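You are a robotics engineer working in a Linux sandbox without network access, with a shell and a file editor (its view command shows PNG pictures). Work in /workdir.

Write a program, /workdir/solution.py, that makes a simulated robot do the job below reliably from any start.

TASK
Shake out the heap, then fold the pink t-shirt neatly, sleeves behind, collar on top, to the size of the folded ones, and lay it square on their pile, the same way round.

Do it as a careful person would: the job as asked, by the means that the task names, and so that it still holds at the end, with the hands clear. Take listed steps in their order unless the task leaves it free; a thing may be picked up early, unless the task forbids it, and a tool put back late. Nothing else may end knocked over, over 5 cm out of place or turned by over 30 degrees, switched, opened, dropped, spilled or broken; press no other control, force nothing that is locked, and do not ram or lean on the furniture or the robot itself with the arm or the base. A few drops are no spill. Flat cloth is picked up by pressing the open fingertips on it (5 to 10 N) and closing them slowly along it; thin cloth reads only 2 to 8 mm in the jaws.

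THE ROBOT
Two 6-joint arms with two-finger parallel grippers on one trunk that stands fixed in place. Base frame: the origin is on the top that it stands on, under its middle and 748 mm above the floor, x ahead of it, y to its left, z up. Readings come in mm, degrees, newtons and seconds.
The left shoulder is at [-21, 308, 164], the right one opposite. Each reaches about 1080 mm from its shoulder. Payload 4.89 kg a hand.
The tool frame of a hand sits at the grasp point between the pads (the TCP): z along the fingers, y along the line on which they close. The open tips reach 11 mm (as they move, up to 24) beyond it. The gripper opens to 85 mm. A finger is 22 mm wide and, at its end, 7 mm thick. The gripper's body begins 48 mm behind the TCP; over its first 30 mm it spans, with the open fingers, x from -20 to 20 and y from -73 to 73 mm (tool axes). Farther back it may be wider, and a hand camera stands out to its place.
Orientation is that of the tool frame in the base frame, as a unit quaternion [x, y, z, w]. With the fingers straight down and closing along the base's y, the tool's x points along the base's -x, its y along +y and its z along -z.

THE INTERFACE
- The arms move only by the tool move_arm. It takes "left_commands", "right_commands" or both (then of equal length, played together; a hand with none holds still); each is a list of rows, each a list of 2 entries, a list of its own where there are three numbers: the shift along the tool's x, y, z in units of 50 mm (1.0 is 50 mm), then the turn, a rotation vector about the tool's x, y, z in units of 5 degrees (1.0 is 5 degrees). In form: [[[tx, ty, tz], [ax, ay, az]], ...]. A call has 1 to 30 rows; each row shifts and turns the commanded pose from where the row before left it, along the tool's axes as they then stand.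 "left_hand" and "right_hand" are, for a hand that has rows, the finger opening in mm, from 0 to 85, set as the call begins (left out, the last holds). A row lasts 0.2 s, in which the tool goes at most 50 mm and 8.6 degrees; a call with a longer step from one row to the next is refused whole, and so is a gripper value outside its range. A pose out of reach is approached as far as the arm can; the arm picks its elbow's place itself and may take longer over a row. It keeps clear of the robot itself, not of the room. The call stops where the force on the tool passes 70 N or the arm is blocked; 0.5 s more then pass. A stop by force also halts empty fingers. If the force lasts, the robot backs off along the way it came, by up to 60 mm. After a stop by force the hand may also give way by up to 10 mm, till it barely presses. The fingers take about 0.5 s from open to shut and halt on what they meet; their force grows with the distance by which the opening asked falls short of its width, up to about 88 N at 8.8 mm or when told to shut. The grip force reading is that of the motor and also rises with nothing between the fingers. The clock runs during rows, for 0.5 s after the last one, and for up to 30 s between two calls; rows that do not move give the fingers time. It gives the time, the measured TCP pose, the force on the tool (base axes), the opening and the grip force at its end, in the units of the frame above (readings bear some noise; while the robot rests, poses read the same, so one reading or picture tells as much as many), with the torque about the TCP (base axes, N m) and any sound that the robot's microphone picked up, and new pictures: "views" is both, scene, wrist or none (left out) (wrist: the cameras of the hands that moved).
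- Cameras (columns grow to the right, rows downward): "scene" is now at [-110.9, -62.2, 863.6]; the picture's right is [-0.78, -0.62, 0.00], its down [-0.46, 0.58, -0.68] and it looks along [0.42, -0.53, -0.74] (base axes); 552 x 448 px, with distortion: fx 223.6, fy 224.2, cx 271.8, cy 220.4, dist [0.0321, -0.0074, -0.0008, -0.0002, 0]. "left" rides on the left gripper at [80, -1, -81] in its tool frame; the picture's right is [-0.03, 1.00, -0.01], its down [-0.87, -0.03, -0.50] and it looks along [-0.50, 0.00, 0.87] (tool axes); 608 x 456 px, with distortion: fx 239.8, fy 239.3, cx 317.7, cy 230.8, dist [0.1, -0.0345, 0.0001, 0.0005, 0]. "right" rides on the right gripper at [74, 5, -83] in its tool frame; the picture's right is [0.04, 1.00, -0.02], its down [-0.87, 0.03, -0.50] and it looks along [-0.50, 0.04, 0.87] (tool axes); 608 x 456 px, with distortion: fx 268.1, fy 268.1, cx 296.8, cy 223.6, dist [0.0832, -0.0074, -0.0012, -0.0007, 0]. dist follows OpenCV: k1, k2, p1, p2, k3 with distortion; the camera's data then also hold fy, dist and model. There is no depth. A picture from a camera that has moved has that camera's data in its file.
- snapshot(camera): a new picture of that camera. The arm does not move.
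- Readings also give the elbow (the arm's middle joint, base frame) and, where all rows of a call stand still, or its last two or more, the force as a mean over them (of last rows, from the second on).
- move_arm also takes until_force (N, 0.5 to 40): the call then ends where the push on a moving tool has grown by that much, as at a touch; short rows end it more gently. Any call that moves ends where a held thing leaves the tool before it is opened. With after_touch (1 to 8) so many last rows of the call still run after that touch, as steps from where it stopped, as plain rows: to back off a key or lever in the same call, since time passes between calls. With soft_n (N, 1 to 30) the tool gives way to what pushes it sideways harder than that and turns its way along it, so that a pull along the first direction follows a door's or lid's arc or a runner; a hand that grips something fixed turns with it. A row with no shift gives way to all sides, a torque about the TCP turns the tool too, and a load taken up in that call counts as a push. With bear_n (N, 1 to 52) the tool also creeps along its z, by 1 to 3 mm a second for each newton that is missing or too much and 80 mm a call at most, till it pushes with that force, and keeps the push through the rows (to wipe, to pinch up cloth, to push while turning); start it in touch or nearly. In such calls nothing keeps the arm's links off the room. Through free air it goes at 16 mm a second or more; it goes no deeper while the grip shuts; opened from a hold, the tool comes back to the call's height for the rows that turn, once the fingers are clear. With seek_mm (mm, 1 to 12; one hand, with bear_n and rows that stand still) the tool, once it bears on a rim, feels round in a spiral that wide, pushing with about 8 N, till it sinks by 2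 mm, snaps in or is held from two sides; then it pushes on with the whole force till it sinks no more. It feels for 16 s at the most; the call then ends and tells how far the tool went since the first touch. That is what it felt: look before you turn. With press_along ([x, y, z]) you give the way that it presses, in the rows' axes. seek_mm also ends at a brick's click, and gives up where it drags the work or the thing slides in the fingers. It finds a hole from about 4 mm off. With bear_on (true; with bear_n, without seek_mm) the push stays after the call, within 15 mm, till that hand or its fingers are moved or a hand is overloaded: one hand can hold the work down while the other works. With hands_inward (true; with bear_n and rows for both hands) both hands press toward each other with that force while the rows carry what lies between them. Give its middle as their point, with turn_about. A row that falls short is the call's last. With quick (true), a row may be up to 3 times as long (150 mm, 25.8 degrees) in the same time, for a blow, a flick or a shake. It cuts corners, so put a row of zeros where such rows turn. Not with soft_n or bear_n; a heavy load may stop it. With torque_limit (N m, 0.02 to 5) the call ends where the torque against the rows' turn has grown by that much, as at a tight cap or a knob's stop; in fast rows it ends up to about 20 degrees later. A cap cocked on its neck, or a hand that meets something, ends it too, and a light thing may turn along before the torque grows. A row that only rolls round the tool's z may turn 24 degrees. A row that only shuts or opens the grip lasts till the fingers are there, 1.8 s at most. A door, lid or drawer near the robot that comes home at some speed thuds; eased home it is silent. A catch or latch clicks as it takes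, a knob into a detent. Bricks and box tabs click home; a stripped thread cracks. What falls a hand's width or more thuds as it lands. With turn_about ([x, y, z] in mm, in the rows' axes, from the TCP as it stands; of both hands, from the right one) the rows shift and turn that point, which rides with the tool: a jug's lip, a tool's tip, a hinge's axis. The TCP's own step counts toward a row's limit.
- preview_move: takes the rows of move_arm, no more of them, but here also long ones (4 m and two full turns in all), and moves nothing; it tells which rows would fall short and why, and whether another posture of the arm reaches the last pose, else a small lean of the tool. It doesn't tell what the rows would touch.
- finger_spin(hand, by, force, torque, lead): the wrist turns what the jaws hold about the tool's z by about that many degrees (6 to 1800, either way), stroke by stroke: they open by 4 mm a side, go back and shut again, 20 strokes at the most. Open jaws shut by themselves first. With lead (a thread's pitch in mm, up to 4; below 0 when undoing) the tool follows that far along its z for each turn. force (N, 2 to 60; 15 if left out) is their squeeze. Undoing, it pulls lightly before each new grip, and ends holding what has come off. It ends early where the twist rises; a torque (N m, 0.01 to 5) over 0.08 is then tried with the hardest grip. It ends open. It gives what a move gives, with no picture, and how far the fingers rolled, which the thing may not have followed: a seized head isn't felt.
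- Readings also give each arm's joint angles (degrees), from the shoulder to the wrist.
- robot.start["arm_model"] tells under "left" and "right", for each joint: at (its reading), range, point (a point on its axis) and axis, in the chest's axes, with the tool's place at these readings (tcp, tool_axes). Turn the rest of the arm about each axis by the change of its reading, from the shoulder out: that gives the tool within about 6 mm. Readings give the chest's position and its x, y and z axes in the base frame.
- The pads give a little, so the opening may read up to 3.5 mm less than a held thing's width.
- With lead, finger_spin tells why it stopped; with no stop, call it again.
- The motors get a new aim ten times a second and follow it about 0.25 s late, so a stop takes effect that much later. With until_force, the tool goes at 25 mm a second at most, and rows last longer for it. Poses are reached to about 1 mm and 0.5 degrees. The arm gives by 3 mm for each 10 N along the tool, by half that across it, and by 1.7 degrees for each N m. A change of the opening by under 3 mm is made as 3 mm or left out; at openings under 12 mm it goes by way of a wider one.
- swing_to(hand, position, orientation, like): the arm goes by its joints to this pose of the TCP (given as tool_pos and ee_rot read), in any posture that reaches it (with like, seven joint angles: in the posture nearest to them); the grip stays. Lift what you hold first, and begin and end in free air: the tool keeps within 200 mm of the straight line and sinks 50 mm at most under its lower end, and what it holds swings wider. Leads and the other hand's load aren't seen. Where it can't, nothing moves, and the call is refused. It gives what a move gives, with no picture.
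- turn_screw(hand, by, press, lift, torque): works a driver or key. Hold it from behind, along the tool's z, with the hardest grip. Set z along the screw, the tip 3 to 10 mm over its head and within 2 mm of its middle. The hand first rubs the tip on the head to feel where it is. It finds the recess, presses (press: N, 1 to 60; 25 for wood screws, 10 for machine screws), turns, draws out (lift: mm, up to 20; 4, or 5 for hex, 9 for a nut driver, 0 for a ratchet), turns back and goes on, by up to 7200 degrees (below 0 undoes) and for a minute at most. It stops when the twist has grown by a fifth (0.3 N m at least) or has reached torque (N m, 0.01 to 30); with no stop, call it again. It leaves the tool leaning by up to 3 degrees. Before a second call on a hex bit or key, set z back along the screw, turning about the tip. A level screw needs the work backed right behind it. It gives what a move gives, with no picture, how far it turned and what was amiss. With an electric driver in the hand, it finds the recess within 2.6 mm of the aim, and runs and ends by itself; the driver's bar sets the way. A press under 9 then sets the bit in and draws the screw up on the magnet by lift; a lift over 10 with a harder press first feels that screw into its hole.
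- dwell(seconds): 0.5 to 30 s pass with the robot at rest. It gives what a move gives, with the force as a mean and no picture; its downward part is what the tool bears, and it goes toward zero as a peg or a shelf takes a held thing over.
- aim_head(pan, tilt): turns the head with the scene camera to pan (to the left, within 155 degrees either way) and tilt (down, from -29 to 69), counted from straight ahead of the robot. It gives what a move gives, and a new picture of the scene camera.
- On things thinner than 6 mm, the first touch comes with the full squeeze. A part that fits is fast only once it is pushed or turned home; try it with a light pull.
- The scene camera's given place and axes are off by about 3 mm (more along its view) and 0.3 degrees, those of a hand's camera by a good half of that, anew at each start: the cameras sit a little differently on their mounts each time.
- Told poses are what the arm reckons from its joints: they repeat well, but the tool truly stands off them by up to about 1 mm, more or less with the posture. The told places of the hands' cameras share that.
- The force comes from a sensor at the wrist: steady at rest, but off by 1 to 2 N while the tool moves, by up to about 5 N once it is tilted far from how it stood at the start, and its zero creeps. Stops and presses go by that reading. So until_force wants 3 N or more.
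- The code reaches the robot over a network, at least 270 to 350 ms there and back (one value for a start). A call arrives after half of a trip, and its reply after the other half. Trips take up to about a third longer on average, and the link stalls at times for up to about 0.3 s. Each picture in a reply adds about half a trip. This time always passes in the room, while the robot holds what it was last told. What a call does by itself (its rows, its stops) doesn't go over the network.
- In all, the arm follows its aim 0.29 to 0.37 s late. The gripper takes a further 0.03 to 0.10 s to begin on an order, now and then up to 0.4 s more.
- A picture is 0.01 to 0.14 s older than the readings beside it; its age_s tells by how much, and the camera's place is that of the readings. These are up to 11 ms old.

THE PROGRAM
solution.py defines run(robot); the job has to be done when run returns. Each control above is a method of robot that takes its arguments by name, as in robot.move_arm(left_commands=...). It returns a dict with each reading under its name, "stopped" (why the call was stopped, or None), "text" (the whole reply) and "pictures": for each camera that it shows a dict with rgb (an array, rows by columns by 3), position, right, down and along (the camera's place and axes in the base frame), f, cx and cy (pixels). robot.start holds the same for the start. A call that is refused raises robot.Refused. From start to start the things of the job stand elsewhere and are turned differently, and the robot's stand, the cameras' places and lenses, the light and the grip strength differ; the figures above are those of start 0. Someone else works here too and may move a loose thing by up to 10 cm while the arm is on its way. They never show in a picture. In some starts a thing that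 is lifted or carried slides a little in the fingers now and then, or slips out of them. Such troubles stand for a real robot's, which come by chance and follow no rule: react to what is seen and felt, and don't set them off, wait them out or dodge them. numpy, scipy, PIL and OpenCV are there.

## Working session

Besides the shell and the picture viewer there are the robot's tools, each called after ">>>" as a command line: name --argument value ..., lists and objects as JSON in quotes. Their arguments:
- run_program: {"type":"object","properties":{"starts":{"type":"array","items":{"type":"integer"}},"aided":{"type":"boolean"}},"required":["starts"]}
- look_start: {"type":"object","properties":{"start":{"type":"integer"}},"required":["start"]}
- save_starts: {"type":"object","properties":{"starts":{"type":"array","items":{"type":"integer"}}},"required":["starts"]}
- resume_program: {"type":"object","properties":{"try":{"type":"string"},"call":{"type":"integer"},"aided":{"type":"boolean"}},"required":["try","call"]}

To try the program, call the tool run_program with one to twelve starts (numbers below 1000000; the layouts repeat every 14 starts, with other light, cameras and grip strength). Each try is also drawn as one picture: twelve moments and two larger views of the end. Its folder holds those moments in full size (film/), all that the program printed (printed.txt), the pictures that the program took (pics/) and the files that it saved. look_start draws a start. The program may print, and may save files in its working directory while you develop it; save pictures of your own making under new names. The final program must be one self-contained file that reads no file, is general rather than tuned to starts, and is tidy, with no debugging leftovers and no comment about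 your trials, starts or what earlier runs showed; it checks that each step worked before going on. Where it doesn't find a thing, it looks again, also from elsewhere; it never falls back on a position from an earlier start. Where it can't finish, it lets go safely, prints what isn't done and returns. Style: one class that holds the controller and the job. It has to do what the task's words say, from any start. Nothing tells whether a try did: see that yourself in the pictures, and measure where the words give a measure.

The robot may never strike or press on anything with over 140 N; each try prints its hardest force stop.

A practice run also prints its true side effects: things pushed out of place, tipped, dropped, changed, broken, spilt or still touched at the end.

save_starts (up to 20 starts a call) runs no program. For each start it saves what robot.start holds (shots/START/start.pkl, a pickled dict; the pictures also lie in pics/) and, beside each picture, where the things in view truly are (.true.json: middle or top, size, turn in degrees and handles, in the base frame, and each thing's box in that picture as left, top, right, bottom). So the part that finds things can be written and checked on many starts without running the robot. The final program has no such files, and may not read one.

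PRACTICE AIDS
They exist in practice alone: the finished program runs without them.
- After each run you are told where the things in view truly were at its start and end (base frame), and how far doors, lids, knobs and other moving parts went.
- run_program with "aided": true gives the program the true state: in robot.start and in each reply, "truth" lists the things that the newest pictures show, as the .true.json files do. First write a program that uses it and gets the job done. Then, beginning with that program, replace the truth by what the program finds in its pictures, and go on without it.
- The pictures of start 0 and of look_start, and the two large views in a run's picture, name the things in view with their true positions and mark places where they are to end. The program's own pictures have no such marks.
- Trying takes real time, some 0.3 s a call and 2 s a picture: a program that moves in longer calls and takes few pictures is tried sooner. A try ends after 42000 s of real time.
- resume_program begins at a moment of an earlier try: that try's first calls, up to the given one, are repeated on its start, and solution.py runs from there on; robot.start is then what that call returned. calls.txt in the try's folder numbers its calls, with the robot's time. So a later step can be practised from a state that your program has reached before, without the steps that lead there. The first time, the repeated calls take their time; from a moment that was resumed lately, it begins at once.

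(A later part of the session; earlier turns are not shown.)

```bash
cd /workdir/dev; cat p0_head.py p1_geom.py p2_vision.py p3_shapes.py
```

```text
"""Shake out a heaped t-shirt, fold it and lay it on the pile of folded ones.

Lengths are in mm and angles in degrees, in the robot's base frame. A hand's pose is
[x, y, z, yaw, lean_x, lean_y]: the shut fingertips are at x, y, z, point down and are turned
by yaw, and the wrist is then leant toward (lean_x, lean_y) by that vector's length.
"""
import itertools

import cv2
import numpy as np
from scipy import interpolate, ndimage, optimize
from scipy.spatial import distance
from scipy.spatial.transform import Rotation

HANDS = ("left", "right")


# ---------------------------------------------------------------- geometry

def vec(*parts):
    return np.hstack(parts).astype(float)


def unit(v):
    return v / (np.linalg.norm(v, axis=-1, keepdims=True) + 1e-9)


def toward(angle):
    return vec(np.cos(np.radians(angle)), np.sin(np.radians(angle)))


def heading(v):
    return float(np.degrees(np.arctan2(v[1], v[0])))


def wrap(angle):
    return (angle + 180.0) % 360.0 - 180.0


def to_world(frame, points):
    """Plane points given in frame = (x, y, angle), in the base frame."""
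    return np.asarray(points, float) @ np.array([toward(frame[2]), toward(frame[2] + 90)]) + frame[:2]


def to_frame(frame, points):
    return (np.asarray(points, float) - frame[:2]) @ np.array([toward(frame[2]), toward(frame[2] + 90)]).T


def resample(polygon, step):
    """Evenly spaced points round a closed polygon."""
    ring = np.vstack([polygon, polygon[:1]])
    run = vec(0, np.cumsum(np.linalg.norm(np.diff(ring, axis=0), axis=1)))
    at = np.linspace(0, run[-1], max(int(round(run[-1] / step)), 4), endpoint=False)
    return np.column_stack([np.interp(at, run, ring[:, k]) for k in range(2)])


def normals(ring, span=2):
    """Outward normals of an anticlockwise ring of points."""
    tangent = unit(np.roll(ring, -span, 0) - np.roll(ring, span, 0))
    return np.column_stack([tangent[:, 1], -tangent[:, 0]])


# ---------------------------------------------------------------- the arms' shape

ARM_FOOT = {"left": vec(60, 420, 164), "right": vec(60, -420, 164)}
UPPER_ARM, FOREARM, SIDESTEP, WRIST, HAND, TIP = 425.0, 392.0, 134.0, 100.0, 242.0, 23.0
JOINT_LOW, JOINT_HIGH = vec(-60, -60, 16, -55, 20, -169), vec(120, 90, 156, 200, 160, 169)
TRUNK = np.array([[0, 0, 40, 55], [0, 0, 120, 50], [30, 0, 170, 40], [-60, 0, 180, 40]]
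                 + [[-130, 0, z, 35] for z in range(200, 800, 50)] + [[-130, 0, 860, 90]], float)


def tool_frame(pose):
    """The TCP and the tool's axes, as columns, at a hand's pose."""
    lean = Rotation.from_rotvec([-pose[5], pose[4], 0], degrees=True)
    axes = (lean * Rotation.from_euler("z", pose[3], degrees=True)).as_matrix() * [-1, 1, -1]
    return pose[:3] - TIP * axes[:, 2], axes


def rows_along(track):
    """The rows of move_arm that lead from each pose of a track to the next."""
    tools = [tool_frame(pose) for pose in track]
    return [[((q - p) @ a / 50).tolist(), (Rotation.from_matrix(a.T @ b).as_rotvec(degrees=True) / 5).tolist()]
            for (p, a), (q, b) in zip(tools, tools[1:])]


def rod(a, b, radius, count):
    """A row of spheres (x, y, z, radius) from a to b."""
    return np.column_stack([np.linspace(a, b, count), np.full(count, radius)])


def arm_shape(hand, pose):
    """Joint angles and covering spheres of an arm; None if out of reach.

    The spheres come in two arrays: foot and upper arm, then forearm and hand.
    """
    side = 1.0 if hand == "right" else -1.0
    (tcp, axes), foot, up = tool_frame(pose), ARM_FOOT[hand], vec(0, 0, 1)
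    x, y, z = axes.T
    wrist = tcp - HAND * z
    span = np.linalg.norm((wrist - foot)[:2])
    if span <= SIDESTEP:
        return None
    turn = heading(wrist - foot) - side * np.degrees(np.arcsin(SIDESTEP / span))
    out, inward = vec(toward(turn), 0), side * vec(toward(turn + 90), 0)
    link = unit(side * np.cross(z, inward))
    knuckle = wrist - WRIST * link - SIDESTEP * inward
    ahead, above = (knuckle - foot) @ out, (knuckle - foot)[2]
    cosine = (ahead ** 2 + above ** 2 - UPPER_ARM ** 2 - FOREARM ** 2) / (2 * UPPER_ARM * FOREARM)
    if abs(cosine) >= 1:
        return None
    bend = np.arccos(cosine)
    lift = np.arctan2(ahead, above) - np.arctan2(FOREARM * np.sin(bend), UPPER_ARM + FOREARM * cosine)
    joints = vec(side * turn, np.degrees([
        lift, bend, lift + bend + np.arctan2(link[2], link @ out), np.arccos(z @ inward),
        side * np.arctan2(np.cross(x, link) @ z, -link @ x)]))
    elbow = foot + UPPER_ARM * (np.sin(lift) * out + np.cos(lift) * up)
    inner = np.vstack([rod(foot - 130 * up, foot, 75, 3), rod(foot, foot + 150 * inward, 65, 3),
                       rod(foot + 138 * inward, elbow + 138 * inward, 52, 8),
                       rod(elbow, elbow + 150 * inward, 65, 3)])
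    outer = np.vstack([rod(elbow, knuckle, 45, 8), rod(knuckle - 15 * inward, knuckle + SIDESTEP * inward, 48, 3),
                       rod(wrist - 15 * z, tcp - 90 * z, 46, 5), rod(tcp - 25 * z, tcp, 28, 2),
                       rod(tcp - 68 * z - 42 * y, tcp - 68 * z + 42 * y, 26, 3),
                       rod(tcp + 50 * x - 90 * z, tcp + 85 * x - 90 * z, 25, 2)])
    return joints, inner, outer


def gaps(a, b):
    """The least distance of each of the sets of spheres in a from each of those in b."""
    a, b = np.asarray(a), np.asarray(b)
    p, q = a.reshape(-1, 4), b.reshape(-1, 4)
    apart = distance.cdist(p[:, :3], q[:, :3]) - p[:, 3:] - q[:, 3]
    return apart.reshape(a.shape[:2] + b.shape[:2]).min(axis=(1, 3))


def gap(a, b):
    return gaps([a], [b]).item()


def crowding(apart):
    """The cost of a distance between the two arms."""
    return 10 * np.maximum(32 - apart, 0) + 0.2 * np.maximum(80 - apart, 0)


def cheapest_leans(left, right):
    """Choose among the poses for each step of both arms' paths: (cost, left path, right path).

    A step holds the poses to choose from, the wanted one first, their costs and the arm's spheres.
    """
    def changes(steps, k):
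        return 0.4 * distance.cdist(*(poses - poses[0] for poses, _, _ in (steps[k], steps[k - 1])))

    totals = []
    for k, (a, b) in enumerate(zip(left, right)):
        totals.append(a[1][:, None] + b[1] + crowding(gaps(a[2], b[2])))
        if k:
            halfway = (changes(left, k)[:, :, None] + totals[k - 1]).min(axis=1)
            totals[k] += (halfway[:, None] + changes(right, k)).min(axis=2)
    chosen, onward = [], 0
    for k in reversed(range(len(totals))):
        i, j = np.unravel_index(np.argmin(totals[k] + onward), totals[k].shape)
        chosen.insert(0, (left[k][0][i], right[k][0][j]))
        onward = changes(left, k)[i][:, None] + changes(right, k)[j]
    return totals[-1].min(), *np.swapaxes(chosen, 0, 1)


# ---------------------------------------------------------------- pictures as maps of the table

CELL = 2.0
MAP_ORIGIN = vec(-250, -850)
MAP = np.stack(np.meshgrid(np.arange(570), np.arange(850), indexing="ij"), -1) * CELL + MAP_ORIGIN


def project(picture, points):
    """Pixels of base-frame points in a hand's picture, and whether the picture shows them."""
    rays = points - picture["position"]
    depth = np.maximum(rays @ picture["along"], 1e-3)
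    x, y = np.clip(rays @ picture["right"] / depth, -3, 3), np.clip(rays @ picture["down"] / depth, -3, 3)
    r2 = x * x + y * y
    k1, k2, p1, p2, k3 = picture.get("dist", np.zeros(5))
    gain = 1 + r2 * (k1 + r2 * (k2 + r2 * k3))
    u = picture["cx"] + picture["f"] * (x * gain + 2 * p1 * x * y + p2 * (r2 + 2 * x * x))
    v = picture["cy"] + picture.get("fy", picture["f"]) * (y * gain + p1 * (r2 + 2 * y * y) + 2 * p2 * x * y)
    rows, columns = picture["rgb"].shape[:2]
    shown = (r2 < 2.4) & (u > 1) & (u < columns - 2) & (v > 1) & (v < rows - 2)
    # The open fingers hide the rays that meet their camera-side face.
    tcp, axes = picture["tool"]
    eye, ray = (picture["position"] - tcp) @ axes, rays @ axes
    reach = (13 - eye[0]) / np.minimum(ray[..., 0], -1e-3)
    across, along = np.abs(eye[1] + reach * ray[..., 1]), eye[2] + reach * ray[..., 2]
    hidden = (along < -40) | ((along < 18) & (across > 26) & (across < np.maximum(58, 45 - 1.5 * along)))
    return u.astype(np.float32), v.astype(np.float32), shown & ~hidden


def log_colour(picture):
    """Channels log(G/R), log(B/G) and log brightness: the first two hardly change in shadow."""
    red, green, blue = cv2.split(np.log(cv2.GaussianBlur(picture["rgb"].astype(np.float32), (0, 0), 0.7) + 8))
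    return cv2.merge([green - red, blue - green, (red + green) / 2])


def top_view(picture, z):
    """The picture's log colours on the map at height z, and which cells it shows."""
    u, v, shown = project(picture, np.dstack([MAP, np.full(MAP.shape[:2], z)]))
    return cv2.remap(log_colour(picture), u, v, cv2.INTER_LINEAR), shown


def sample(picture, colours, points, z):
    """Log colours at plane points of any array shape; NaN where the picture doesn't show them."""
    u, v, shown = project(picture, np.concatenate([points, np.full(points.shape[:-1] + (1,), z)], -1))
    values = np.stack([ndimage.map_coordinates(colours[..., k], [v, u], order=1) for k in range(3)], -1)
    values[~shown] = np.nan
    return values


def disc(radius):
    size = 2 * int(radius / CELL) + 1
    return cv2.getStructuringElement(cv2.MORPH_ELLIPSE, (size, size))


def morph(mask, operation, radius):
    return cv2.morphologyEx(mask.astype(np.uint8), operation, disc(radius)).astype(bool)


def fill(polygon):
    mask = np.zeros(MAP.shape[:2], np.uint8)
    cv2.fillPoly(mask, [np.round((polygon - MAP_ORIGIN) / CELL).astype(np.int32)[:, ::-1]], 1)
    return mask.astype(bool)


def outline(mask):
    """The smoothed, anticlockwise outline of a map mask, one point every CELL mm."""
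    ring = max(cv2.findContours(mask.astype(np.uint8), cv2.RETR_EXTERNAL, cv2.CHAIN_APPROX_NONE)[0], key=len)
    ring = ndimage.gaussian_filter1d(ring[:, 0, ::-1] * CELL + MAP_ORIGIN, 1.2, axis=0, mode="wrap")
    if cv2.contourArea(ring.astype(np.float32), oriented=True) < 0:
        ring = ring[::-1]
    return resample(ring + normals(ring) * CELL / 2, CELL)


def wood_colour(colours, shown):
    """The bare top's log colour: the commonest one before the robot, pink left out."""
    zone = colours[shown & (np.abs(MAP[..., 0] - 330) < 250) & (np.abs(MAP[..., 1]) < 480)]
    pinkness = zone[:, 1] - zone[:, 0]
    return np.median(zone[pinkness < np.percentile(pinkness, 25) + 0.25], axis=0)


def find_table(pictures, z):
    """The top's frame: its origin is the far right corner, its x points away from the robot."""
    views = [(p, log_colour(p), wood_colour(*top_view(p, z))) for p in pictures]

    def best_edge(angles, offsets, span):
        scores = []
        for angle in angles:
            line = offsets[:, None, None] * toward(angle) + span[None, :, None] * toward(angle + 90)
            score = 0
            for picture, colours, wood in views:
                inside, outside = (sample(picture, colours, line + d * toward(angle), z) for d in (-7, 7))
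                step = np.minimum(np.linalg.norm((inside - outside) * [2, 1, 1], axis=-1), 0.6)
                woody = np.exp(-np.sum(((inside - wood) / [0.15, 0.25, 0.7]) ** 2, axis=-1))
                score = score + np.nansum(step * woody, axis=1)
            scores.append(score)
        scores = ndimage.gaussian_filter(np.array(scores), (0.5, 1))
        i, j = np.unravel_index(np.argmax(scores), scores.shape)
        return angles[i], offsets[j]

    angle, far = best_edge(np.arange(-24, 24.1, 0.75), np.arange(480.0, 900, 4), np.arange(-480.0, 480, 16))
    _, right = best_edge([angle - 90], np.arange(340.0, 850, 4), np.arange(far - 440, far - 50, 8))
    return vec(far * toward(angle) + right * toward(angle - 90), angle)


def find_pink(pictures, z, region):
    """The pink cloth within a map region: the cells that are pink in every picture that shows them."""
    pink, seen = region.copy(), np.zeros_like(region)
    for picture in pictures:
        colours, shown = top_view(picture, z)
        wood = wood_colour(colours, shown)
        red, blue, light = -colours[..., 0], colours[..., 1], colours[..., 2]
        sure = shown & region & (red + blue > max(0.3, wood[1] - wood[0] + 0.25)) & (red > blue + 0.05)
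        sure = morph(sure & (blue > wood[1] + 0.12) & (light > wood[2] - 1.2), cv2.MORPH_OPEN, 10)
        if sure.sum() < 200:
            continue
        cloth = np.median(colours[sure], axis=0)
        axis = (cloth - wood)[:2] * [0.4, 1]
        pinkness = (red + blue) / (cloth[1] - cloth[0])
        unlike_wood = (colours - wood)[..., :2] @ axis > 0.55 * (cloth - wood)[:2] @ axis
        pink &= (unlike_wood & (pinkness > 0.4) & (red > blue - 0.02)) | ~shown
        seen |= shown
    labels, count = ndimage.label(morph(pink & seen, cv2.MORPH_OPEN, 2))
    if count == 0:
        return None
    plain = morph(labels == 1 + np.argmax(np.bincount(labels.ravel())[1:]), cv2.MORPH_CLOSE, 2)
    mask = ndimage.binary_fill_holes(plain)
    area = mask.sum() * CELL ** 2
    if area < 6000:
        return None
    return {"mask": mask, "outline": outline(mask), "middle": MAP[mask].mean(axis=0), "area": area,
            "print": morph(mask & ~plain, cv2.MORPH_OPEN, 6).sum() * CELL ** 2,
            "whole": (morph(mask, cv2.MORPH_DILATE, 4) & ~seen).sum() < 8}


# ---------------------------------------------------------------- shirt shapes

def mirrored(half):
    """A whole anticlockwise outline from its left half, which runs from the collar down."""
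    half = np.array(half, float)
    return np.vstack([half, (half * [1, -1])[-2:0:-1]])


# Both outlines start between the neck points, with x toward the collar; they are scaled to what is seen.
FOLDED = mirrored([[-11, 0], [-8, 28], [0, 51], [-20, 92], [-110, 88], [-210, 82], [-220, 72], [-220, 0]])
SPREAD = mirrored([[-11, 0], [-8, 28], [0, 52], [-37, 136], [-115, 247], [-192, 190], [-170, 158],
                   [-430, 159], [-430, 0]])
NECK, SHOULDER, CUFF_TOP, CUFF_LOW, ARMPIT, HEM = SPREAD[2:8]
FOLDED_SIZE = vec(220, 176)
PILE_HEIGHT = 28.0


def guess_piles(picture, z, region):
    """Likely frames of a folded yellow shirt in one picture, the best first."""
    colours, shown = top_view(picture, z)
    colours = cv2.GaussianBlur(colours * np.float32([1.6, 0.8, 0.45]), (0, 0), 1.5)[::2, ::2]
    shown, region, places = morph(shown, cv2.MORPH_ERODE, 8)[::2, ::2], region[::2, ::2], MAP[::2, ::2]
    slopes = np.gradient(colours, axis=(0, 1))
    edges = [np.minimum(np.linalg.norm(slopes[0] * c + slopes[1] * s, axis=-1) / 0.045, 1) * shown
             for c, s in (toward(a).astype(np.float32) for a in np.arange(12) * 15)]
    edges = [cv2.GaussianBlur(edge - 0.5 * edges[(k + 6) % 12], (0, 0), 0.8) for k, edge in enumerate(edges)]
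    mean = cv2.blur(colours[..., :2], (27, 27))
    spread = np.sqrt(np.maximum(cv2.blur(colours[..., :2] ** 2, (27, 27)) - mean ** 2, 0).sum(axis=-1))
    yellow = (mean[..., 0] > -0.55) & (mean[..., 1] < -0.28) & (spread < 0.07) & shown & region
    yellow[:40], yellow[-40:], yellow[:, :40], yellow[:, -40:] = False, False, False, False
    rows, columns = np.nonzero(yellow)
    if len(rows) == 0:
        return []
    ring = resample(FOLDED, 10)
    middle = vec(FOLDED[:, 0].min() / 2, 0)
    guesses = []
    for angle in np.arange(-180.0, 180, 6):
        turned = to_world(vec(0, 0, angle), ring - middle)
        score = sum(edges[round(heading(n) / 15) % 12][rows + round(p[0] / (2 * CELL)), columns + round(p[1] / (2 * CELL))]
                    for p, n in zip(turned, normals(turned, 1))) / len(ring)
        k = np.argmax(score)
        guesses.append((score[k], vec(to_world(vec(places[rows[k], columns[k]], angle), -middle), angle)))
    guesses.sort(key=lambda guess: -guess[0])
    best = guesses[0]
    opposite = next(g for g in guesses if abs(wrap(g[1][2] - best[1][2])) > 150)
    return [frame for score, frame in (best, opposite) if score > 0.2]


def fit_pile(pictures, frame, z, size=None):
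    """Fit the folded outline to where the top shirt's colour ends; without a size, also its size and height."""
    ring = resample(FOLDED, 6)
    inner = np.stack(np.meshgrid(np.arange(-170, -60, 10), np.arange(-50, 51, 10)), -1).reshape(-1, 2)
    views = []
    for picture in pictures:
        colours = log_colour(picture)
        top = sample(picture, colours, to_world(frame, inner), z)
        if np.isfinite(top).mean() > 0.5:
            unlike = np.linalg.norm((colours - np.nanmedian(top, axis=0)) / [0.07, 0.2, 0.7], axis=-1)
            views.append((picture, np.minimum(unlike / 1.6, 1).astype(np.float32), colours))
    if not views:
        return None

    def unpack(step):
        if size is not None:
            return frame + step * [1, 1, 0.5], size, z
        return frame + step[:3] * [1, 1, 0.5], 1 + step[3:5] / 150, z + step[5]

    def contrast(step, width):
        where, scale, height = unpack(step)
        points = to_world(where, ring * scale)
        probes = points + np.array([-1, -0.4, 0.4, 1])[:, None, None] * width * normals(points, 1)
        total = 0.0
        for picture, unlike, _ in views:
            u, v, shown = project(picture, np.dstack([probes, np.full(probes.shape[:2], height)]))
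            total += np.mean(vec(-1, -1, 1, 1) @ cv2.remap(unlike, u, v, cv2.INTER_LINEAR)
                             * shown.all(axis=0)) / 2
        return total / len(views) - 2e-5 * np.sum(step[3:] ** 2)

    step = np.zeros(6 if size is None else 3)
    for width in (12.0, 5.0):
        simplex = np.vstack([step, step + 0.6 * width * np.eye(len(step))])
        step = optimize.minimize(lambda s: -contrast(s, width), step, method="Nelder-Mead",
                                 options={"initial_simplex": simplex, "xatol": 0.2, "fatol": 1e-3}).x
    where, scale, height = unpack(step)
    # The neck band shows as dark arcs round the middle of the collar end.
    arcs = np.arange(40.0, 84, 2)[:, None, None] * np.array([toward(a) for a in range(130, 231, 5)]) * [1, 0.85]
    band = 0.0
    for picture, _, colours in views:
        light = sample(picture, colours, to_world(where, arcs * scale), height + 6)[..., 2]
        band += np.mean(np.nan_to_num(np.abs(light[4:] + light[:-4] - 2 * light[2:-2]))) / len(views)
    return {"frame": where, "size": scale, "z": height, "contrast": contrast(step, 5.0), "band": band}


def find_pile(pictures, z, region, size=None):
    """The top shirt of the pile, searched for in the first picture and fitted in all of them."""
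    fits = [fit_pile(pictures, frame, z, size) for frame in guess_piles(pictures[0], z, region)]
    fits = [fit for fit in fits if fit and fit["contrast"] > 0.2]
    return max(fits, key=lambda fit: fit["contrast"] + 2 * fit["band"], default=None)


def match(ring, stretch, near=None):
    """Where a stretch of the shirt's outline lies along a seen one: (misfit in mm, the shirt's frame).

    With near, only placings close to that frame count.
    """
    best = np.inf, None
    seen = ring[:, 0] + 1j * ring[:, 1]
    for scale in (0.94, 0.97, 1.0, 1.03, 1.06):
        corners = scale * (np.array(stretch, float) @ [1, 1j])
        run = vec(0, np.cumsum(np.abs(np.diff(corners))))
        part = np.interp(np.arange(0, run[-1], CELL), run, corners)
        windows = seen[(np.arange(len(seen))[:, None] + np.arange(len(part))) % len(seen)]
        middles, centred = windows.mean(axis=1), part - part.mean()
        turns = np.exp(1j * np.angle(windows @ centred.conj()))
        misfit = np.sqrt(np.mean(np.abs(windows - middles[:, None] - turns[:, None] * centred) ** 2, axis=1))
        origins = middles - turns * part.mean() / scale
        if near is not None:
            expected = to_world(near, [part.mean().real, part.mean().imag]) @ [1, 1j]
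            misfit[(np.abs(middles - expected) > 35) | (np.abs(wrap(np.angle(turns, deg=True) - near[2])) > 25)] = np.inf
        k = np.argmin(misfit)
        if misfit[k] < best[0]:
            best = misfit[k], vec(origins[k].real, origins[k].imag, np.angle(turns[k], deg=True))
    return best


def hull(ring):
    return resample(cv2.convexHull(ring.astype(np.float32))[:, 0].astype(float), CELL)


def nearest(ring, point):
    return int(np.argmin(np.linalg.norm(ring - point, axis=1)))


def edge_at(ring, index):
    """A place to take hold of: a point of the outline and the way out of the cloth there."""
    return ring[index % len(ring)], normals(ring, 10)[index % len(ring)]


def find_sleeve(ring):
    """Match one flat sleeve with its shoulder and the neck."""
    stretch = np.vstack([SPREAD[-2:], SPREAD[:6], CUFF_LOW + 10 * unit(ARMPIT - CUFF_LOW)])
    return min(match(ring, stretch), match(ring, stretch[::-1] * [1, -1]), key=lambda m: m[0])


def shoulder_holds(ring, frame, reach):
    """On each side of the neck, the outermost place up to reach mm from it where the top edge lies bare.

    A hold is the place on the table, the way that the shirt's x points there, and the place on the shirt.
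    """
    holds = []
    seam = vec(0, np.cumsum(np.linalg.norm(np.diff(SPREAD[2:5], axis=0), axis=1)))
    for side in (1, -1):
        first = nearest(ring, to_world(frame, NECK * [1, side]))
        edge = ring[(first + side * np.arange(round((reach + 26) / CELL))) % len(ring)]
        x, y = (to_frame(frame, edge) * [1, side]).T
        slope = ndimage.gaussian_filter1d(np.degrees(np.arctan2(-np.gradient(x), np.gradient(y))), 2)
        astray = (slope < 0) | (slope > 80)
        astray[:16], astray[-1] = False, True
        k = np.argmax(astray)
        k = max(k - (22 if slope[k] < 0 else 12), 6)
        twist = side * (np.mean(slope[max(k - 8, 0):k + 9]) - 28)
        holds.append((edge[k], frame[2] + twist, vec(*[np.interp(k * CELL, seam, c) for c in SPREAD[2:5].T]) * [1, side]))
    return holds


def find_hem(ring, near=None):
    return match(ring, [HEM + [80, 0], HEM, HEM * [1, -1], HEM * [1, -1] + [80, 0]], near)


def find_collar(ring, near):
    end = NECK + 28 * unit(SHOULDER - NECK)
    return match(ring, np.vstack([end * [1, -1], SPREAD[-2:], SPREAD[:3], end]), near)


def sides_at(local, stations):
    """The left and the right ends of an outline's cuts at these x; zero where there is no cloth."""
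    cuts = [local[np.abs(local[:, 0] - x) < 3, 1] for x in stations]
    return np.array([(cut.max(), cut.min()) if len(cut) else (0, 0) for cut in cuts]).T


def settle(ring, angle, stations, turn=True):
    """The frame at the middle of an outline's straight rear end, with x along its sides, which run at about that angle.

    The sides are taken at the stations, counted from that end; without turn the angle is kept.
    """
    frame = vec(ring.mean(axis=0), angle)
    for _ in range(2):
        x, y = to_frame(frame, ring).T
        frame[:2] = to_world(frame, [np.median(x[(np.abs(y) < 60) & (x < x.mean())]), 0])
        middles = sides_at(to_frame(frame, ring), stations).mean(axis=0)
        slope, offset = np.polyfit(stations, middles, 1) if turn else (0, np.median(middles))
        frame = vec(to_world(frame, [0, offset]), frame[2] + np.degrees(np.arctan(slope)))
    return frame


def judge_spread(ring, angle):
    """A laid-out shirt's frame at the middle of its hem, and by how many mm it fails to lie flat at its worst."""
    stations = np.arange(70, 200, 10)
    frame = settle(ring, angle, stations)
    left, right = sides_at(to_frame(frame, ring), stations)
    scale = np.clip(np.median(left - right) / (2 * HEM[1]), 0.96, 1.06)
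    marks = ((NECK, 12), (SHOULDER, 10), (CUFF_TOP, 30), (CUFF_LOW, 22), (ARMPIT - [40, 0], 4), (HEM, 14))
    flaw = max(-cv2.pointPolygonTest(ring.astype(np.float32), to_world(frame, scale * (mark - [HEM[0], 0]) * [1, side]), True) - slack
               for mark, slack in marks for side in (1, -1))
    misfit, collar = find_collar(ring, vec(to_world(frame, [-scale * HEM[0], 0]), frame[2]))
    if collar is None:
        return frame, np.inf
    return vec(frame[:2], heading(collar[:2] - frame[:2])), max(flaw, 5 * (misfit - 3.2))
```

```bash
cd /workdir/dev; cat devbase.py x6.py mk.sh gl.py pz.py sl.py v.py mont.py st.py; ls ../runs/013_start0 | head -50
```

```text
import time, pickle, traceback
np.set_printoptions(precision=1, suppress=True, linewidth=200)
def say(*a):
    with open("log.txt", "a") as f:
        print(*a, file=f)
def short(v):
    if isinstance(v, dict): return {k: short(x) for k, x in v.items() if k not in ("mask", "outline", "paths", "seen")}
    if isinstance(v, (list, tuple)): return [short(x) for x in v]
    if isinstance(v, np.ndarray): return (v.round(2).tolist() if np.abs(np.nan_to_num(v)).max(initial=0) < 3 else np.nan_to_num(v).round(0).astype(int).tolist()) if v.size < 25 else f"<{len(v)}>"
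    if isinstance(v, (float, np.floating)): return round(float(v), 2)
    if isinstance(v, np.generic): return v.item()
    return v
class Dev(ShirtFolder):
    n = 0
    t0 = time.time()
    def send(self, **order):
        hs = [h for h in HANDS if h + "_commands" in order]
        if any(self.holds(h) for h in hs) and not any(k in order for k in ("bear_n", "quick", "left_hand", "right_hand")): order["views"] = "wrist"
        before = self.reading
        try:
            ShirtFolder.send(self, **order)
        finally:
            self.n += self.reading is not before
            r = self.reading
            say(f"[{self.n} t={r['time_s']:.1f} real={time.time()-self.t0:.0f}] rows={len(order[hs[0]+'_commands'])}", {k: v for k, v in order.items() if "commands" not in k}, "STOP " + r["stopped"] if r["stopped"] else "")
            for h in hs:
                say("    ", h, self.pose(h).round(0).astype(int).tolist(), "F", r[h + "_contact_force"], "gap", r[h + "_finger_gap"], r[h + "_finger_force"], "j", np.round(r[h + "_joint angles"]).astype(int).tolist())
            for line in r["text"].split("\n"):
                if line and not line.startswith(("time_s", "left_", "right_", "left joints allow", "right joints allow", "chest", "head pan")): say("     TEXT", line[:300])
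            for t in r.get("truth", []) or []:
                f = lambda v: np.round(v).astype(int).tolist()
                if "pink" in t["name"]:
                    say("      T c", f(t["centre"]), "own", f(t.get("own_corners", [])), "neck", f(t.get("neck", [])), "open", t.get("lies_open"), "top", t["top_z"])
    def note(self, tag, **kw):
        say(f"NOTE {self.n} {tag}", short(kw))
        pics = self.pictures() if self.reading.get("pictures") else []
        state = {k: v for k, v in self.__dict__.items() if k not in ("robot", "reading")}
        if tag in ("look", "hover", "final", "pile"):
            pickle.dump({"kw": kw, "pics": pics, "state": state, "truth": self.reading.get("truth")}, open(f"n{self.n:03d}_{tag}.pkl", "wb"))
    def view_pile(self):
        pics = ShirtFolder.view_pile(self)
        state = {k: v for k, v in self.__dict__.items() if k not in ("robot", "reading")}
        pickle.dump({"kw": {}, "pics": pics, "state": state, "truth": self.reading.get("truth")}, open(f"n{self.n:03d}_view.pkl", "wb"))
        return pics
    def head(self):
        try:
            self.robot.aim_head(pan=20, tilt=62); self.n += 1
        except self.robot.Refused: pass
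    def which(self):
        tab = {0: [473, -103, 336, 418, -624, 413], 1: [398, -38, 344, 319, -472, 422], 2: [484, -58, 398, 274, -444, 364], 3: [386, -91, 392, 282, -429, 403], 4: [398, -44, 374, 346, -486, 362], 5: [307, -71, 449, 385, -533, 367], 6: [313, -38, 422, 341, -564, 436], 7: [477, -55, 402, 355, -489, 435], 8: [481, -13, 409, 367, -497, 400], 9: [308, -62, 407, 266, -438, 374], 10: [312, -20, 446, 279, -532, 347], 11: [311, -47, 396, 302, -423, 352], 12: [387, -87, 420, 367, -483, 370], 13: [308, -34, 429, 398, -557, 359], 14: [478, -47, 389, 401, -552, 415], 15: [484, -8, 423, 290, -416, 437], 16: [394, -58, 377, 347, -438, 412], 17: [312, -54, 411, 341, -441, 417], 18: [389, -62, 371, 354, -451, 446], 19: [558, -13, 348, 280, -425, 362]}
        p = np.hstack([self.robot.start["pictures"][h]["position"] for h in HANDS])
        return min(tab, key=lambda k: np.abs(p - tab[k]).sum())
def run(robot):
    j = Dev(robot)
    k = j.which()
    P.update({0: dict(reach1=70), 1: dict(reach1=100), 2: dict(reach1=70, tilt=10), 3: dict(reach=115), 4: dict(reach1=70, reach=115), 5: dict(),
              6: dict(), 7: dict(), 8: dict(reach1=100), 9: dict(reach1=55), 10: dict(reach=115), 11: dict()}[k])
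    say(k, P)
    j.head()
    try:
        j.survey()
        cloth = j.spread()
        cloth = j.fold_side(cloth, 1)
        cloth = j.fold_side(cloth, -1)
        cloth = j.fold_in_half(cloth)
        j.stack(cloth)
        j.travel({"left": vec(350, 250, 430, -90, 0, 0), "right": vec(350, -50, 430, 90, 0, 0)})
        j.view_pile()
    except Exception:
        say(traceback.format_exc())
#!/bin/bash
cd /workdir/dev; cat p[0-9]_*.py devbase.py "$@" > ../solution.py; python3 -m py_compile ../solution.py && date
"""gl.py run-glob: pinch gaps and later gaps"""
import sys,glob,re
for f in sorted(glob.glob(f'/workdir/runs/{sys.argv[1]}/log.txt')):
    L=open(f).read().split('\n'); out=[]; hold=False
    for i,l in enumerate(L):
        m=re.match(r'\[(\d+) t=([\d.]+)',l)
        if m:
            if "_hand': 0" in l: hold=True; out.append('\n    ')
            elif "_hand'" in l: hold=False
            if hold:
                g=[re.search(r'(left|right) .* gap ([\d.]+) ([\d.]+)',x) for x in L[i+1:i+3]]
                out.append(f"{m.group(1)}:"+','.join(f"{x.group(1)[0]}{x.group(2)}/{float(x.group(3)):.0f}" for x in g if x))
            if 'STOP' in l: out.append(l[l.index('STOP'):][:160])
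        elif 'TEXT' in l or 'Error' in l or l.startswith(('Mishap','solution.Mishap')) or 'Mishap:' in l: out.append('<'+l.strip()[:140]+'>')
        elif ' look ' in l and 'area' in l: out.append('A=%.0f'%(float(re.search(r"'area': ([\d.]+)",l).group(1))/1000))
    print(f.split('/')[-2],' '.join(out))
"""pz.py run:call ... : the look before a pinch (call = closing call), with the finger tips drawn"""
from v import *
import re
mm=float(os.environ.get('MM',1.3)); ims=[]
for a in sys.argv[1:]:
    r,n=a.split(':'); n=int(n); r=glob.glob(f'/workdir/runs/{r}')[0].split('/')[-1]
    fs=[f for f in sorted(glob.glob(f'/workdir/runs/{r}/n*look*.pkl')) if int(os.path.basename(f)[1:4])<n]
    d=pickle.load(open(fs[-1],'rb')); k=int(os.path.basename(fs[-1])[1:4])
    L=open(f'/workdir/runs/{r}/log.txt').read().split('\n')
    i=[j for j,l in enumerate(L) if l.startswith(f'[{n} t=')][0]
    hs=[re.search(r'(left|right) (\[.*?\]) .* gap ([\d.]+)',x) for x in L[i+1:i+3]]
    o=d['kw']['cloth']['outline']; m=(o.max(0)+o.min(0))/2
    c=Canvas(d['pics'],d['state']['floor']+4,x=(m[0]-210*mm,m[0]+210*mm),y=(m[1]-210*mm,m[1]+210*mm),mm=mm)
    if not os.environ.get('NOLINE'): c.line(o)
    T=truths(r).get(k)
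    if T is not None and T[1].size:
        for j,p in enumerate(T[1]): c.dot(p,(255,255,0),'',2)
    for h in hs:
        if not h: continue
        p=np.array(eval(h.group(2)),float)
        for s in (1,-1):
            c.line(to_world(vec(p[:2],p[3]),[[-11,18*s],[11,18*s],[11,25*s],[-11,25*s]]),(0,255,255) if float(h.group(3))>0.5 else (255,0,0))
    c.text(f"{r} {n}"); ims.append(c)
mont(ims,int(os.environ.get('COLS',4)))
"""sl.py name mm run... : maps of a look note"""
from v import *
name, mm = sys.argv[1], float(sys.argv[2]); ims=[]
for r in sys.argv[3:]:
  for f in sorted(glob.glob(f'/workdir/runs/{r}/n{name}*.pkl')):
    d=pickle.load(open(f,'rb')); r_=f.split('/')[-2]; n=int(os.path.basename(f)[1:4])
    if not d['kw'].get('cloth'): continue
    o=d['kw']['cloth']['outline']; m=(o.max(0)+o.min(0))/2
    c=Canvas(d['pics'],d['state']['floor']+4,x=(m[0]-210*mm,m[0]+210*mm),y=(m[1]-210*mm,m[1]+210*mm),mm=mm)
    if not os.environ.get('NOLINE'): c.line(o)
    T=truths(r_).get(n)
    if T is not None and T[1].size:
        for i,p in enumerate(T[1]): c.dot(p,(255,255,0),str(i),2)
    c.text(f"{r_} {n} A={d['kw']['cloth']['area']/1000:.0f} pr={np.sum(d['kw']['cloth']['print']):.0f}")
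    ims.append(c)
mont(ims,int(os.environ.get('COLS',3)))
"""offline helpers on top of the solution's parts"""
import json, glob, time, pickle, sys, os
from PIL import Image
for _f in sorted(glob.glob('/workdir/dev/p[0-9]_*.py')):
    exec(compile(open(_f).read(), _f, 'exec'))
np.set_printoptions(precision=1, suppress=True, linewidth=170)
def load(path):
    path = path.replace('.png', '')
    if not path.startswith('/'): path = '/workdir/runs/' + path
    rd = lambda f: {k: (np.array(v) if isinstance(v, list) else v) for k, v in json.load(open(f)).items()}
    d = rd(path + '.json'); d['rgb'] = np.array(Image.open(path + '.png').convert('RGB'))
    h = path.split('_')[-1]
    d0 = rd(os.path.dirname(path) + f'/000_{h}.json')
    C = lambda q: np.array([q['right'], q['down'], q['along']]).T
    d['axes'] = C(d) @ C(d0).T @ np.diag([-1., 1, -1])
    d['tcp'] = d['position'] - d['axes'] @ vec(77, 0, -82)
    d['tool'] = d['tcp'], d['axes']
    return d
_project = project
def project(p, q):
    if 'tool' not in p: p['tool'] = p['tcp'], p['axes']
    return _project(p, q)
def rgbmap(p, z):
    u, v, s = project(p, np.dstack([MAP, np.full(MAP.shape[:2], z)]))
    im = cv2.remap(p['rgb'], u, v, cv2.INTER_CUBIC); im[~s] //= 2
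    return im
class Canvas:
    def __init__(s, p, z, x=(-150, 800), y=(-750, 750), mm=2.0, grid=100):
        s.x, s.y, s.mm = x, y, mm
        X, Y = np.meshgrid(np.arange(*x, mm), np.arange(*y, mm), indexing='ij')
        s.im = None
        for q in (p if isinstance(p, list) else [p]):
            u, v, sh = project(q, np.stack([X, Y, np.full_like(X, z)], -1))
            im = cv2.remap(q['rgb'], u, v, cv2.INTER_CUBIC)
            d = np.hypot(X - q['position'][0], Y - q['position'][1]) + 1e4 * ~sh
            im[~sh] //= 2
            if s.im is None: s.im, best = im, d
            else: s.im[d < best] = im[d < best]; best = np.minimum(d, best)
        for a in range(-1000, 1000, grid):
            cv2.putText(s.im, str(a), (0, s.px((a, 0))[1] + 3), 0, .33, (255, 255, 255)); cv2.putText(s.im, '|' + str(a), (s.px((0, a))[0], 10), 0, .33, (255, 255, 255))
    def px(s, p): return int(round((p[1] - s.y[0]) / s.mm)), int(round((p[0] - s.x[0]) / s.mm))
    def line(s, pts, col=(0, 255, 0), closed=True):
        cv2.polylines(s.im, [np.array([s.px(p) for p in pts])], closed, col, 1, cv2.LINE_AA); return s
    def dot(s, p, col=(0, 255, 255), t='', r=3):
        cv2.circle(s.im, s.px(p), r, col, -1)
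        if t: cv2.putText(s.im, t, s.px(p), 0, .4, (255, 255, 255))
        return s
    def text(s, t, row=0):
        for c, w in (((0, 0, 0), 3), ((255, 255, 255), 1)): cv2.putText(s.im, t, (30, 26 + 14 * row), 0, .42, c, w)
        return s
def mont(ims, cols=3, out='/workdir/tmp/a.png'):
    ims = [i.im if isinstance(i, Canvas) else i for i in ims]
    h = max(i.shape[0] for i in ims); w = max(i.shape[1] for i in ims); cols = min(cols, len(ims))
    W = np.zeros((h * ((len(ims) + cols - 1) // cols), w * cols, 3), np.uint8)
    for k, i in enumerate(ims):
        if i.ndim == 2: i = np.dstack([i] * 3)
        W[k // cols * h:k // cols * h + i.shape[0], k % cols * w:k % cols * w + i.shape[1]] = i
    Image.fromarray(W).save(out)
def note(run, name):
    return pickle.load(open(sorted(glob.glob(f'/workdir/runs/{run}/n*{name}*.pkl'))[0], 'rb'))
def truths(run):
    import re
    out = {}; n = 0
    for l in open(f'/workdir/runs/{run}/log.txt'):
        m = re.match(r'\[(\d+) t=', l)
        if m: n = int(m.group(1))
        m = re.match(r'\s+T c (\[.*?\]) own (\[.*\]) neck (\[.*?\]) open', l)
        if m: out[n] = [np.array(eval(g)) for g in m.groups()]
    return out
#!/usr/bin/env python3
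import sys
from PIL import Image, ImageDraw
args=sys.argv[1:]
cols=3; sc=1.0; out='/workdir/tmp/a.png'
while args[0].startswith('-'):
    k=args.pop(0); v=args.pop(0)
    if k=='-c': cols=int(v)
    if k=='-s': sc=float(v)
    if k=='-o': out=v
ims=[Image.open(a).convert('RGB') for a in args]
ims=[i.resize((int(i.width*sc),int(i.height*sc)),Image.LANCZOS) for i in ims]
w=max(i.width for i in ims); h=max(i.height for i in ims)
cols=min(cols,len(ims))
W=Image.new('RGB',(w*cols,h*((len(ims)+cols-1)//cols)))
d=ImageDraw.Draw(W)
for k,i in enumerate(ims):
    W.paste(i,(k%cols*w,k//cols*h)); d.text((k%cols*w+3,k//cols*h+3),args[k].replace('/workdir/','').replace('runs/','').replace('pics/','')[-40:],fill=(0,255,0))
W.save(out)
"""st.py run : python source restoring the state of the last note of that run"""
import sys,glob,pickle,numpy as np
f=sorted(glob.glob(f'/workdir/runs/{sys.argv[1]}/n{sys.argv[2] if len(sys.argv)>2 else ""}*.pkl'))[-1]
s=pickle.load(open(f,'rb'))['state']
def lit(v):
    if isinstance(v,dict): return '{'+', '.join(f'{k!r}: {lit(x)}' for k,x in v.items())+'}'
    if isinstance(v,np.ndarray): return f'np.array({v.round(3).tolist()})'
    if isinstance(v,np.generic): return repr(v.item())
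    return repr(v)
print('STATE =',lit(s))
calls.txt
film
film.png
log.txt
n010_pile.pkl
n010_view.pkl
n011_look.pkl
n013_hover.pkl
n019_look.pkl
n020_hover.pkl
n029_look.pkl
n030_hover.pkl
n038_look.pkl
n039_hover.pkl
n048_look.pkl
n049_hover.pkl
n057_look.pkl
n058_hover.pkl
n064_look.pkl
n065_hover.pkl
n071_look.pkl
n072_hover.pkl
n083_look.pkl
n084_hover.pkl
n095_view.pkl
pics
printed.txt
solution.py
```

```bash
cd /workdir/dev; python3 gl.py '013*' | cut -c1-260; for k in 1 5 9; do tail -n 4 ../runs/013_start$k/log.txt | cut -c1-250; done
```

```text
013_start0 A=27 
     16:r3.6/17 17:r3.6/17 A=61 
     24:l2.0/88,r1.5/88 25:l2.0/88,r1.5/87 26:l2.0/88,r1.5/88 27:l2.0/88,r1.5/88 A=118 
     33:l1.5/87,r2.0/88 34:l1.5/88,r1.5/87 35:l1.5/88,r1.5/88 36:l1.5/87,r1.5/88 A=132 
     43:l2.0/88,r2.0/88 44:l2.0/88,r2.0/87 45:l2.0/88,r2.0/88 46:l2.0/88,r2.0/88 A=121 
     52:l2.0/88,r2.0/88 53:l2.0/88,r2.0/88 54:l2.0/88,r2.0/88 55:l2.0/87,r2.0/87 A=137 
     61:l2.0/88,r2.7/87 62:l1.5/88,r2.4/88 A=108 
     68:l2.7/88,r2.7/88 69:l2.7/87,r2.7/88 A=69 
     75:l0.0/60,r0.0/60 76:l0.0/60,r0.0/60 
     80:l3.6/17,r4.1/24 81:l3.2/14,r3.6/21 A=35 
     87:l1.5/87,r3.2/88 88:l1.5/88,r3.2/88 89:l1.5/88,r2.7/87 90:l1.5/88,r2.7/88
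013_start1 A=28 
     17:r4.2/11 18:r4.2/10 A=63 
     24:l1.9/50,r1.9/50 25:l1.9/50,r1.9/50 26:l1.9/50,r1.9/49 27:l1.9/50,r1.9/50 A=130 
     33:l1.9/49,r1.9/50 34:l1.9/50,r1.9/50 35:l1.9/50,r1.9/50 36:l1.9/50,r1.9/50 A=144 
     42:l2.3/50,r2.3/50 43:l2.3/50,r2.3/50 A=108 
     50:l2.3/50,r2.3/50 51:l2.3/50,r2.3/49 A=75 
     57:l1.5/50,r1.9/50 58:l1.5/50,r1.9/49 A=28 
     64:l1.9/50,r2.7/50 65:l1.9/49,r2.3/49 66:l1.9/50,r2.3/50 67:l1.9/50,r2.3/50
013_start10 A=28 
     14:r3.6/24 15:r3.6/24 A=62 
     22:l2.8/66,r2.0/66 23:l2.4/66,r2.0/66 24:l2.4/66,r2.0/66 25:l2.4/66,r2.0/65 A=132 
     32:l2.0/66,r2.4/66 33:l2.0/65,r2.0/65 A=109 
     40:l2.4/65,r3.2/66 41:l2.4/66,r3.2/66 A=69 
     48:l0.0/44,r1.5/66 49:l0.0/43 
     53:l4.3/66 54:l4.3/65,r1.5/66 A=26 
     60:l2.4/66,r3.2/66 61:l2.4/66,r3.2/66 62:l2.4/65,r3.2/65 63:l2.4/66,r3.2/65
013_start11 A=28 
     15:r2.0/70 16:r2.0/69 A=60 
     22:l2.0/69,r1.5/70 23:l2.0/70,r1.5/70 24:l2.0/69,r1.5/69 25:l2.0/70,r2.0/69 A=124 
     32:l1.5/69,r2.0/70 33:l1.5/70,r2.0/69 34:l1.5/70,r2.0/70 35:l1.5/70,r2.0/70 A=138 
     42:l2.0/70,r2.8/69 43:l2.0/69,r2.8/70 44:l2.0/70,r2.8/69 45:l2.0/70,r2.8/69 A=142 
     51:l2.0/70,r2.5/70 52:l2.0/69,r2.5/70 53:l2.0/69,r2.5/69 54:l2.0/70,r2.5/70 A=144 
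     60:l1.5/69,r2.0/69 61:l1.5/70,r2.0/70 A=110 
     67:l2.5/69,r3.2/70 68:l2.5/70,r3.2/70 A=71 
     75:l0.0/48,r1.5/70 76:l0.0/49 
     80:l3.5/70 81:l3.5/70,r1.5/70 A=27 
     87:l2.8/70,r2.8/70 88:l2.8/70,r2.8/70 89:l2.8/70,r2.8/70 <TEXT right hand out of reach, approached as far as the arm can: row 20 (row 20: the arm would meet the robot's body; short by 9.0 mm and 2.0> 90:l2.8/70,r2.8/70 <TEXT right hand out of reach, appro
013_start2 A=29 
     15:r2.3/58 16:r2.3/58 A=62 
     22:l2.3/58,r1.6/58 23:l2.1/58,r1.6/58 24:l2.1/58,r1.6/58 25:l2.1/58,r1.6/57 A=118 
     32:l2.1/58,r1.6/58 33:l2.1/57,r1.6/58 34:l2.1/58,r1.6/58 35:l2.1/57,r1.6/58 A=125 
     41:l2.1/58,r1.6/58 42:l2.1/57,r1.6/58 43:l2.1/58,r1.6/58 44:l2.1/58,r1.6/58 A=133 
     50:l2.3/58,r2.1/58 51:l2.3/58,r2.1/58 52:l2.3/58,r2.1/58 53:l2.3/57,r2.1/58 A=138 
     59:l2.1/58,r2.1/58 60:l2.1/58,r2.1/58 61:l2.1/58,r2.1/58 62:l2.1/58,r2.1/58 A=140 
     68:l2.1/58,r2.1/57 69:l2.1/58,r2.1/58 70:l2.1/58,r2.1/57 71:l2.1/58,r2.1/58 A=140 
     78:l2.3/58,r2.1/58 79:l2.3/57,r2.1/58 80:l2.3/58,r2.1/58 81:l2.3/57,r2.1/58
013_start3 A=28 
     16:r3.6/10 17:r3.6/8 A=59 
     23:l2.8/57,r2.0/57 24:l2.4/57,r2.0/57 25:l2.4/56,r2.0/56 26:l2.4/56,r2.0/57 A=106 
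     32:l2.0/57,r2.8/56 33:l2.0/57,r2.4/57 34:l2.0/57,r2.4/56 35:l2.0/56,r2.4/57 A=141 
     41:l2.4/57,r2.4/57 42:l2.4/57,r2.4/57 A=106 
     48:l2.0/56,r2.8/57 49:l2.0/56,r2.8/57 A=71 
     55:l1.5/57,r1.5/57 56:l1.5/57,r1.5/56 A=24 
     62:l3.2/57,r2.8/57 63:l2.8/56,r2.8/56 64:l2.8/57,r2.8/57 65:l2.8/57,r2.8/57
013_start4 A=28 
     17:r1.9/61 18:r1.9/60 A=62 
     25:l2.4/60,r1.9/61 26:l1.9/60,r1.9/61 27:l1.9/60,r1.9/61 28:l1.9/61,r1.9/61 A=129 
     35:l1.9/61,r1.9/60 36:l1.9/60,r1.7/61 37:l1.9/60,r1.7/60 38:l1.9/61,r1.7/61 A=138 
     44:l2.4/61,r2.4/61 45:l2.4/61,r2.4/61 A=108 
     52:l1.9/61,r3.6/61 53:l1.9/60,r3.1/60 A=69 
     60:l0.0/49,r0.0/53 61:l0.0/48,r0.0/43 
     65:l3.6/20,r4.8/61 66:l3.6/19,r4.3/61 A=25 
     72:l4.1/61,r4.3/61 73:l3.6/61,r4.3/60 74:l3.6/61,r4.1/61 75:l3.6/61,r4.1/60
013_start5 A=28 
     16:r2.8/20 17:r2.8/20 A=60 
     23:l2.4/96,r1.5/96 24:l2.4/96,r1.5/97 25:l2.4/97,r1.5/96 26:l2.4/97,r1.5/97 A=125 
     32:l1.3/97,r1.5/97 33:l0.4/92,r1.5/97 <<run_path>.Mishap: the cloth slipped from the fingers>
013_start6 A=29 
     16:r3.1/14 17:r3.1/14 A=64 
     24:l1.7/68,r0.0/43 25:r0.0/44 
     29:r2.4/67 30:l1.7/68,r2.4/68 31:l1.7/68,r2.4/68 32:l1.7/68,r2.4/68 A=135 
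     38:l2.0/68,r2.0/68 39:l2.0/67,r2.0/68 40:l2.0/68,r2.0/68 41:l2.0/68,r2.0/68 A=145 
     48:l2.0/67,r2.4/68 49:l2.0/68,r2.4/68 A=106 
     56:l2.0/67,r2.0/68 57:l2.0/68,r2.0/68 A=76 
     63:l0.0/55,r0.0/43 64:l0.0/54,r0.0/44 
     68:l2.4/18,r4.1/68 69:l2.4/17,r3.7/67 A=42 
     76:l2.0/68,r3.7/68 77:l2.0/68,r3.1/67 78:l2.0/68,r3.1/67 79:l2.0/68,r3.1/68
013_start7 A=28 
     16:r3.2/42 17:r3.2/42 A=55 
     23:l2.7/42,r2.4/42 24:l2.7/42,r2.4/42 25:l2.7/42,r2.4/42 26:l2.7/42,r2.4/42 A=99 
     32:l2.0/42,r2.4/41 33:l2.0/42,r2.4/42 34:l2.0/42,r2.4/42 35:l2.0/42,r2.4/42 A=126 
     41:l2.0/42,r2.0/42 42:l2.0/42,r2.0/42 43:l2.0/42,r2.0/42 44:l2.0/42,r2.0/41 A=101 
     50:l2.0/42,r2.0/41 51:l2.0/41,r2.0/43 52:l2.0/42,r2.0/42 53:l2.0/42,r2.0/42 A=135 
     59:l2.0/39,r2.0/41 60:l2.0/40,r2.0/42 61:l2.0/40,r2.0/42 62:l2.0/40,r2.0/42 A=125 
     68:l2.0/42,r2.0/42 69:l1.5/42,r2.0/42 70:l1.5/42,r2.0/42 71:l1.5/42,r2.0/42 A=130 
     77:l2.0/42,r2.0/41 78:l2.0/42,r1.5/42 79:l2.0/42,r1.5/42 80:l2.0/42,r1.5/42
013_start8 A=28 
     17:r3.5/7 18:r3.2/6 A=62 
     26:l2.7/37,r1.6/37 27:l2.7/37,r1.6/37 28:l2.7/37,r1.6/37 29:l2.7/37,r1.6/37 A=133 
     36:l1.9/37,r1.9/37 37:l1.9/36,r1.9/36 38:l1.9/37,r1.9/37 39:l1.9/37,r1.9/37 A=146 
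     45:l1.9/37,r2.7/36 46:l1.9/37,r2.7/37 A=109 
     53:l2.4/37,r2.4/37 54:l2.4/36,r2.4/37 A=76 
     60:l0.0/25,r0.0/24 61:l0.0/25,r0.0/24 
     65:l3.2/8,r5.1/26 66:l3.2/8,r5.1/25 A=39 
     72:l2.4/37,r3.5/37 73:l2.4/36,r3.5/37 74:l2.4/37,r3.5/37 75:l2.4/37,r3.5/37
013_start9 A=28 
     16:r3.2/23 17:r3.2/22 A=60 
     23:l2.1/70,r2.1/71 24:l1.5/71,r2.1/70 25:l1.5/70,r2.1/71 26:l1.5/71,r2.1/70 A=117 
     32:l2.1/71,r1.5/71 33:l2.1/71,r1.5/71 34:l2.1/71,r1.5/70 35:l2.1/71,r1.5/71 A=140 
     41:l2.1/70,r2.1/70 42:l2.1/71,r2.1/71 43:l2.1/70,r2.1/71 44:l2.1/71,r2.1/70 A=141 
     50:l2.1/70,r2.5/70 51:l2.1/71,r2.5/71 A=107 
     58:l2.1/70,r2.5/71 59:l2.1/71,r2.5/70 A=75 
     65:l2.1/70,r2.5/71 66:l2.1/70,r2.5/71 A=39 
     72:l2.5/71,r2.9/71 73:l2.5/71,r2.9/71 74:l2.5/71,r2.9/71 75:l2.5/71,r2.9/70
      T c [75, 234, 54] own [[185, 262, 39], [119, 265, 36], [77, 238, 66], [62, 221, 37]] neck [194, 216, 38] open 0.27 top 88.0
[72 t=239.8 real=2386] rows=5 {'views': 'wrist'} 
     right [249, 137, 270, 0, 38, -10] F [0.9, 1.3, 1.4] gap 85.1 0.1 j [43, 17, 0, 81, 75, 57, 37]
      T c [75, 234, 54] own [[185, 262, 39], [119, 265, 36], [77, 238, 66], [62, 221, 37]] neck [194, 216, 38] open 0.27 top 88.0
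  File "solution.py", line 820, in carry
    raise Mishap("the cloth slipped from the fingers")
<run_path>.Mishap: the cloth slipped from the fingers

      T c [140, 201, 35] own [[269, 192, -4], [254, 116, 1], [97, 171, 35], [44, 336, -1]] neck [207, 224, 43] open 0.34 top 69.0
[80 t=275.6 real=2483] rows=5 {'views': 'wrist'} 
     right [264, 123, 270, 0, 38, -11] F [0.0, 0.9, 1.2] gap 85.1 0.1 j [41, 17, 0, 81, 74, 58, 34]
      T c [140, 201, 35] own [[269, 192, -4], [254, 116, 1], [97, 171, 35], [44, 336, -1]] neck [207, 224, 43] open 0.34 top 69.0
```

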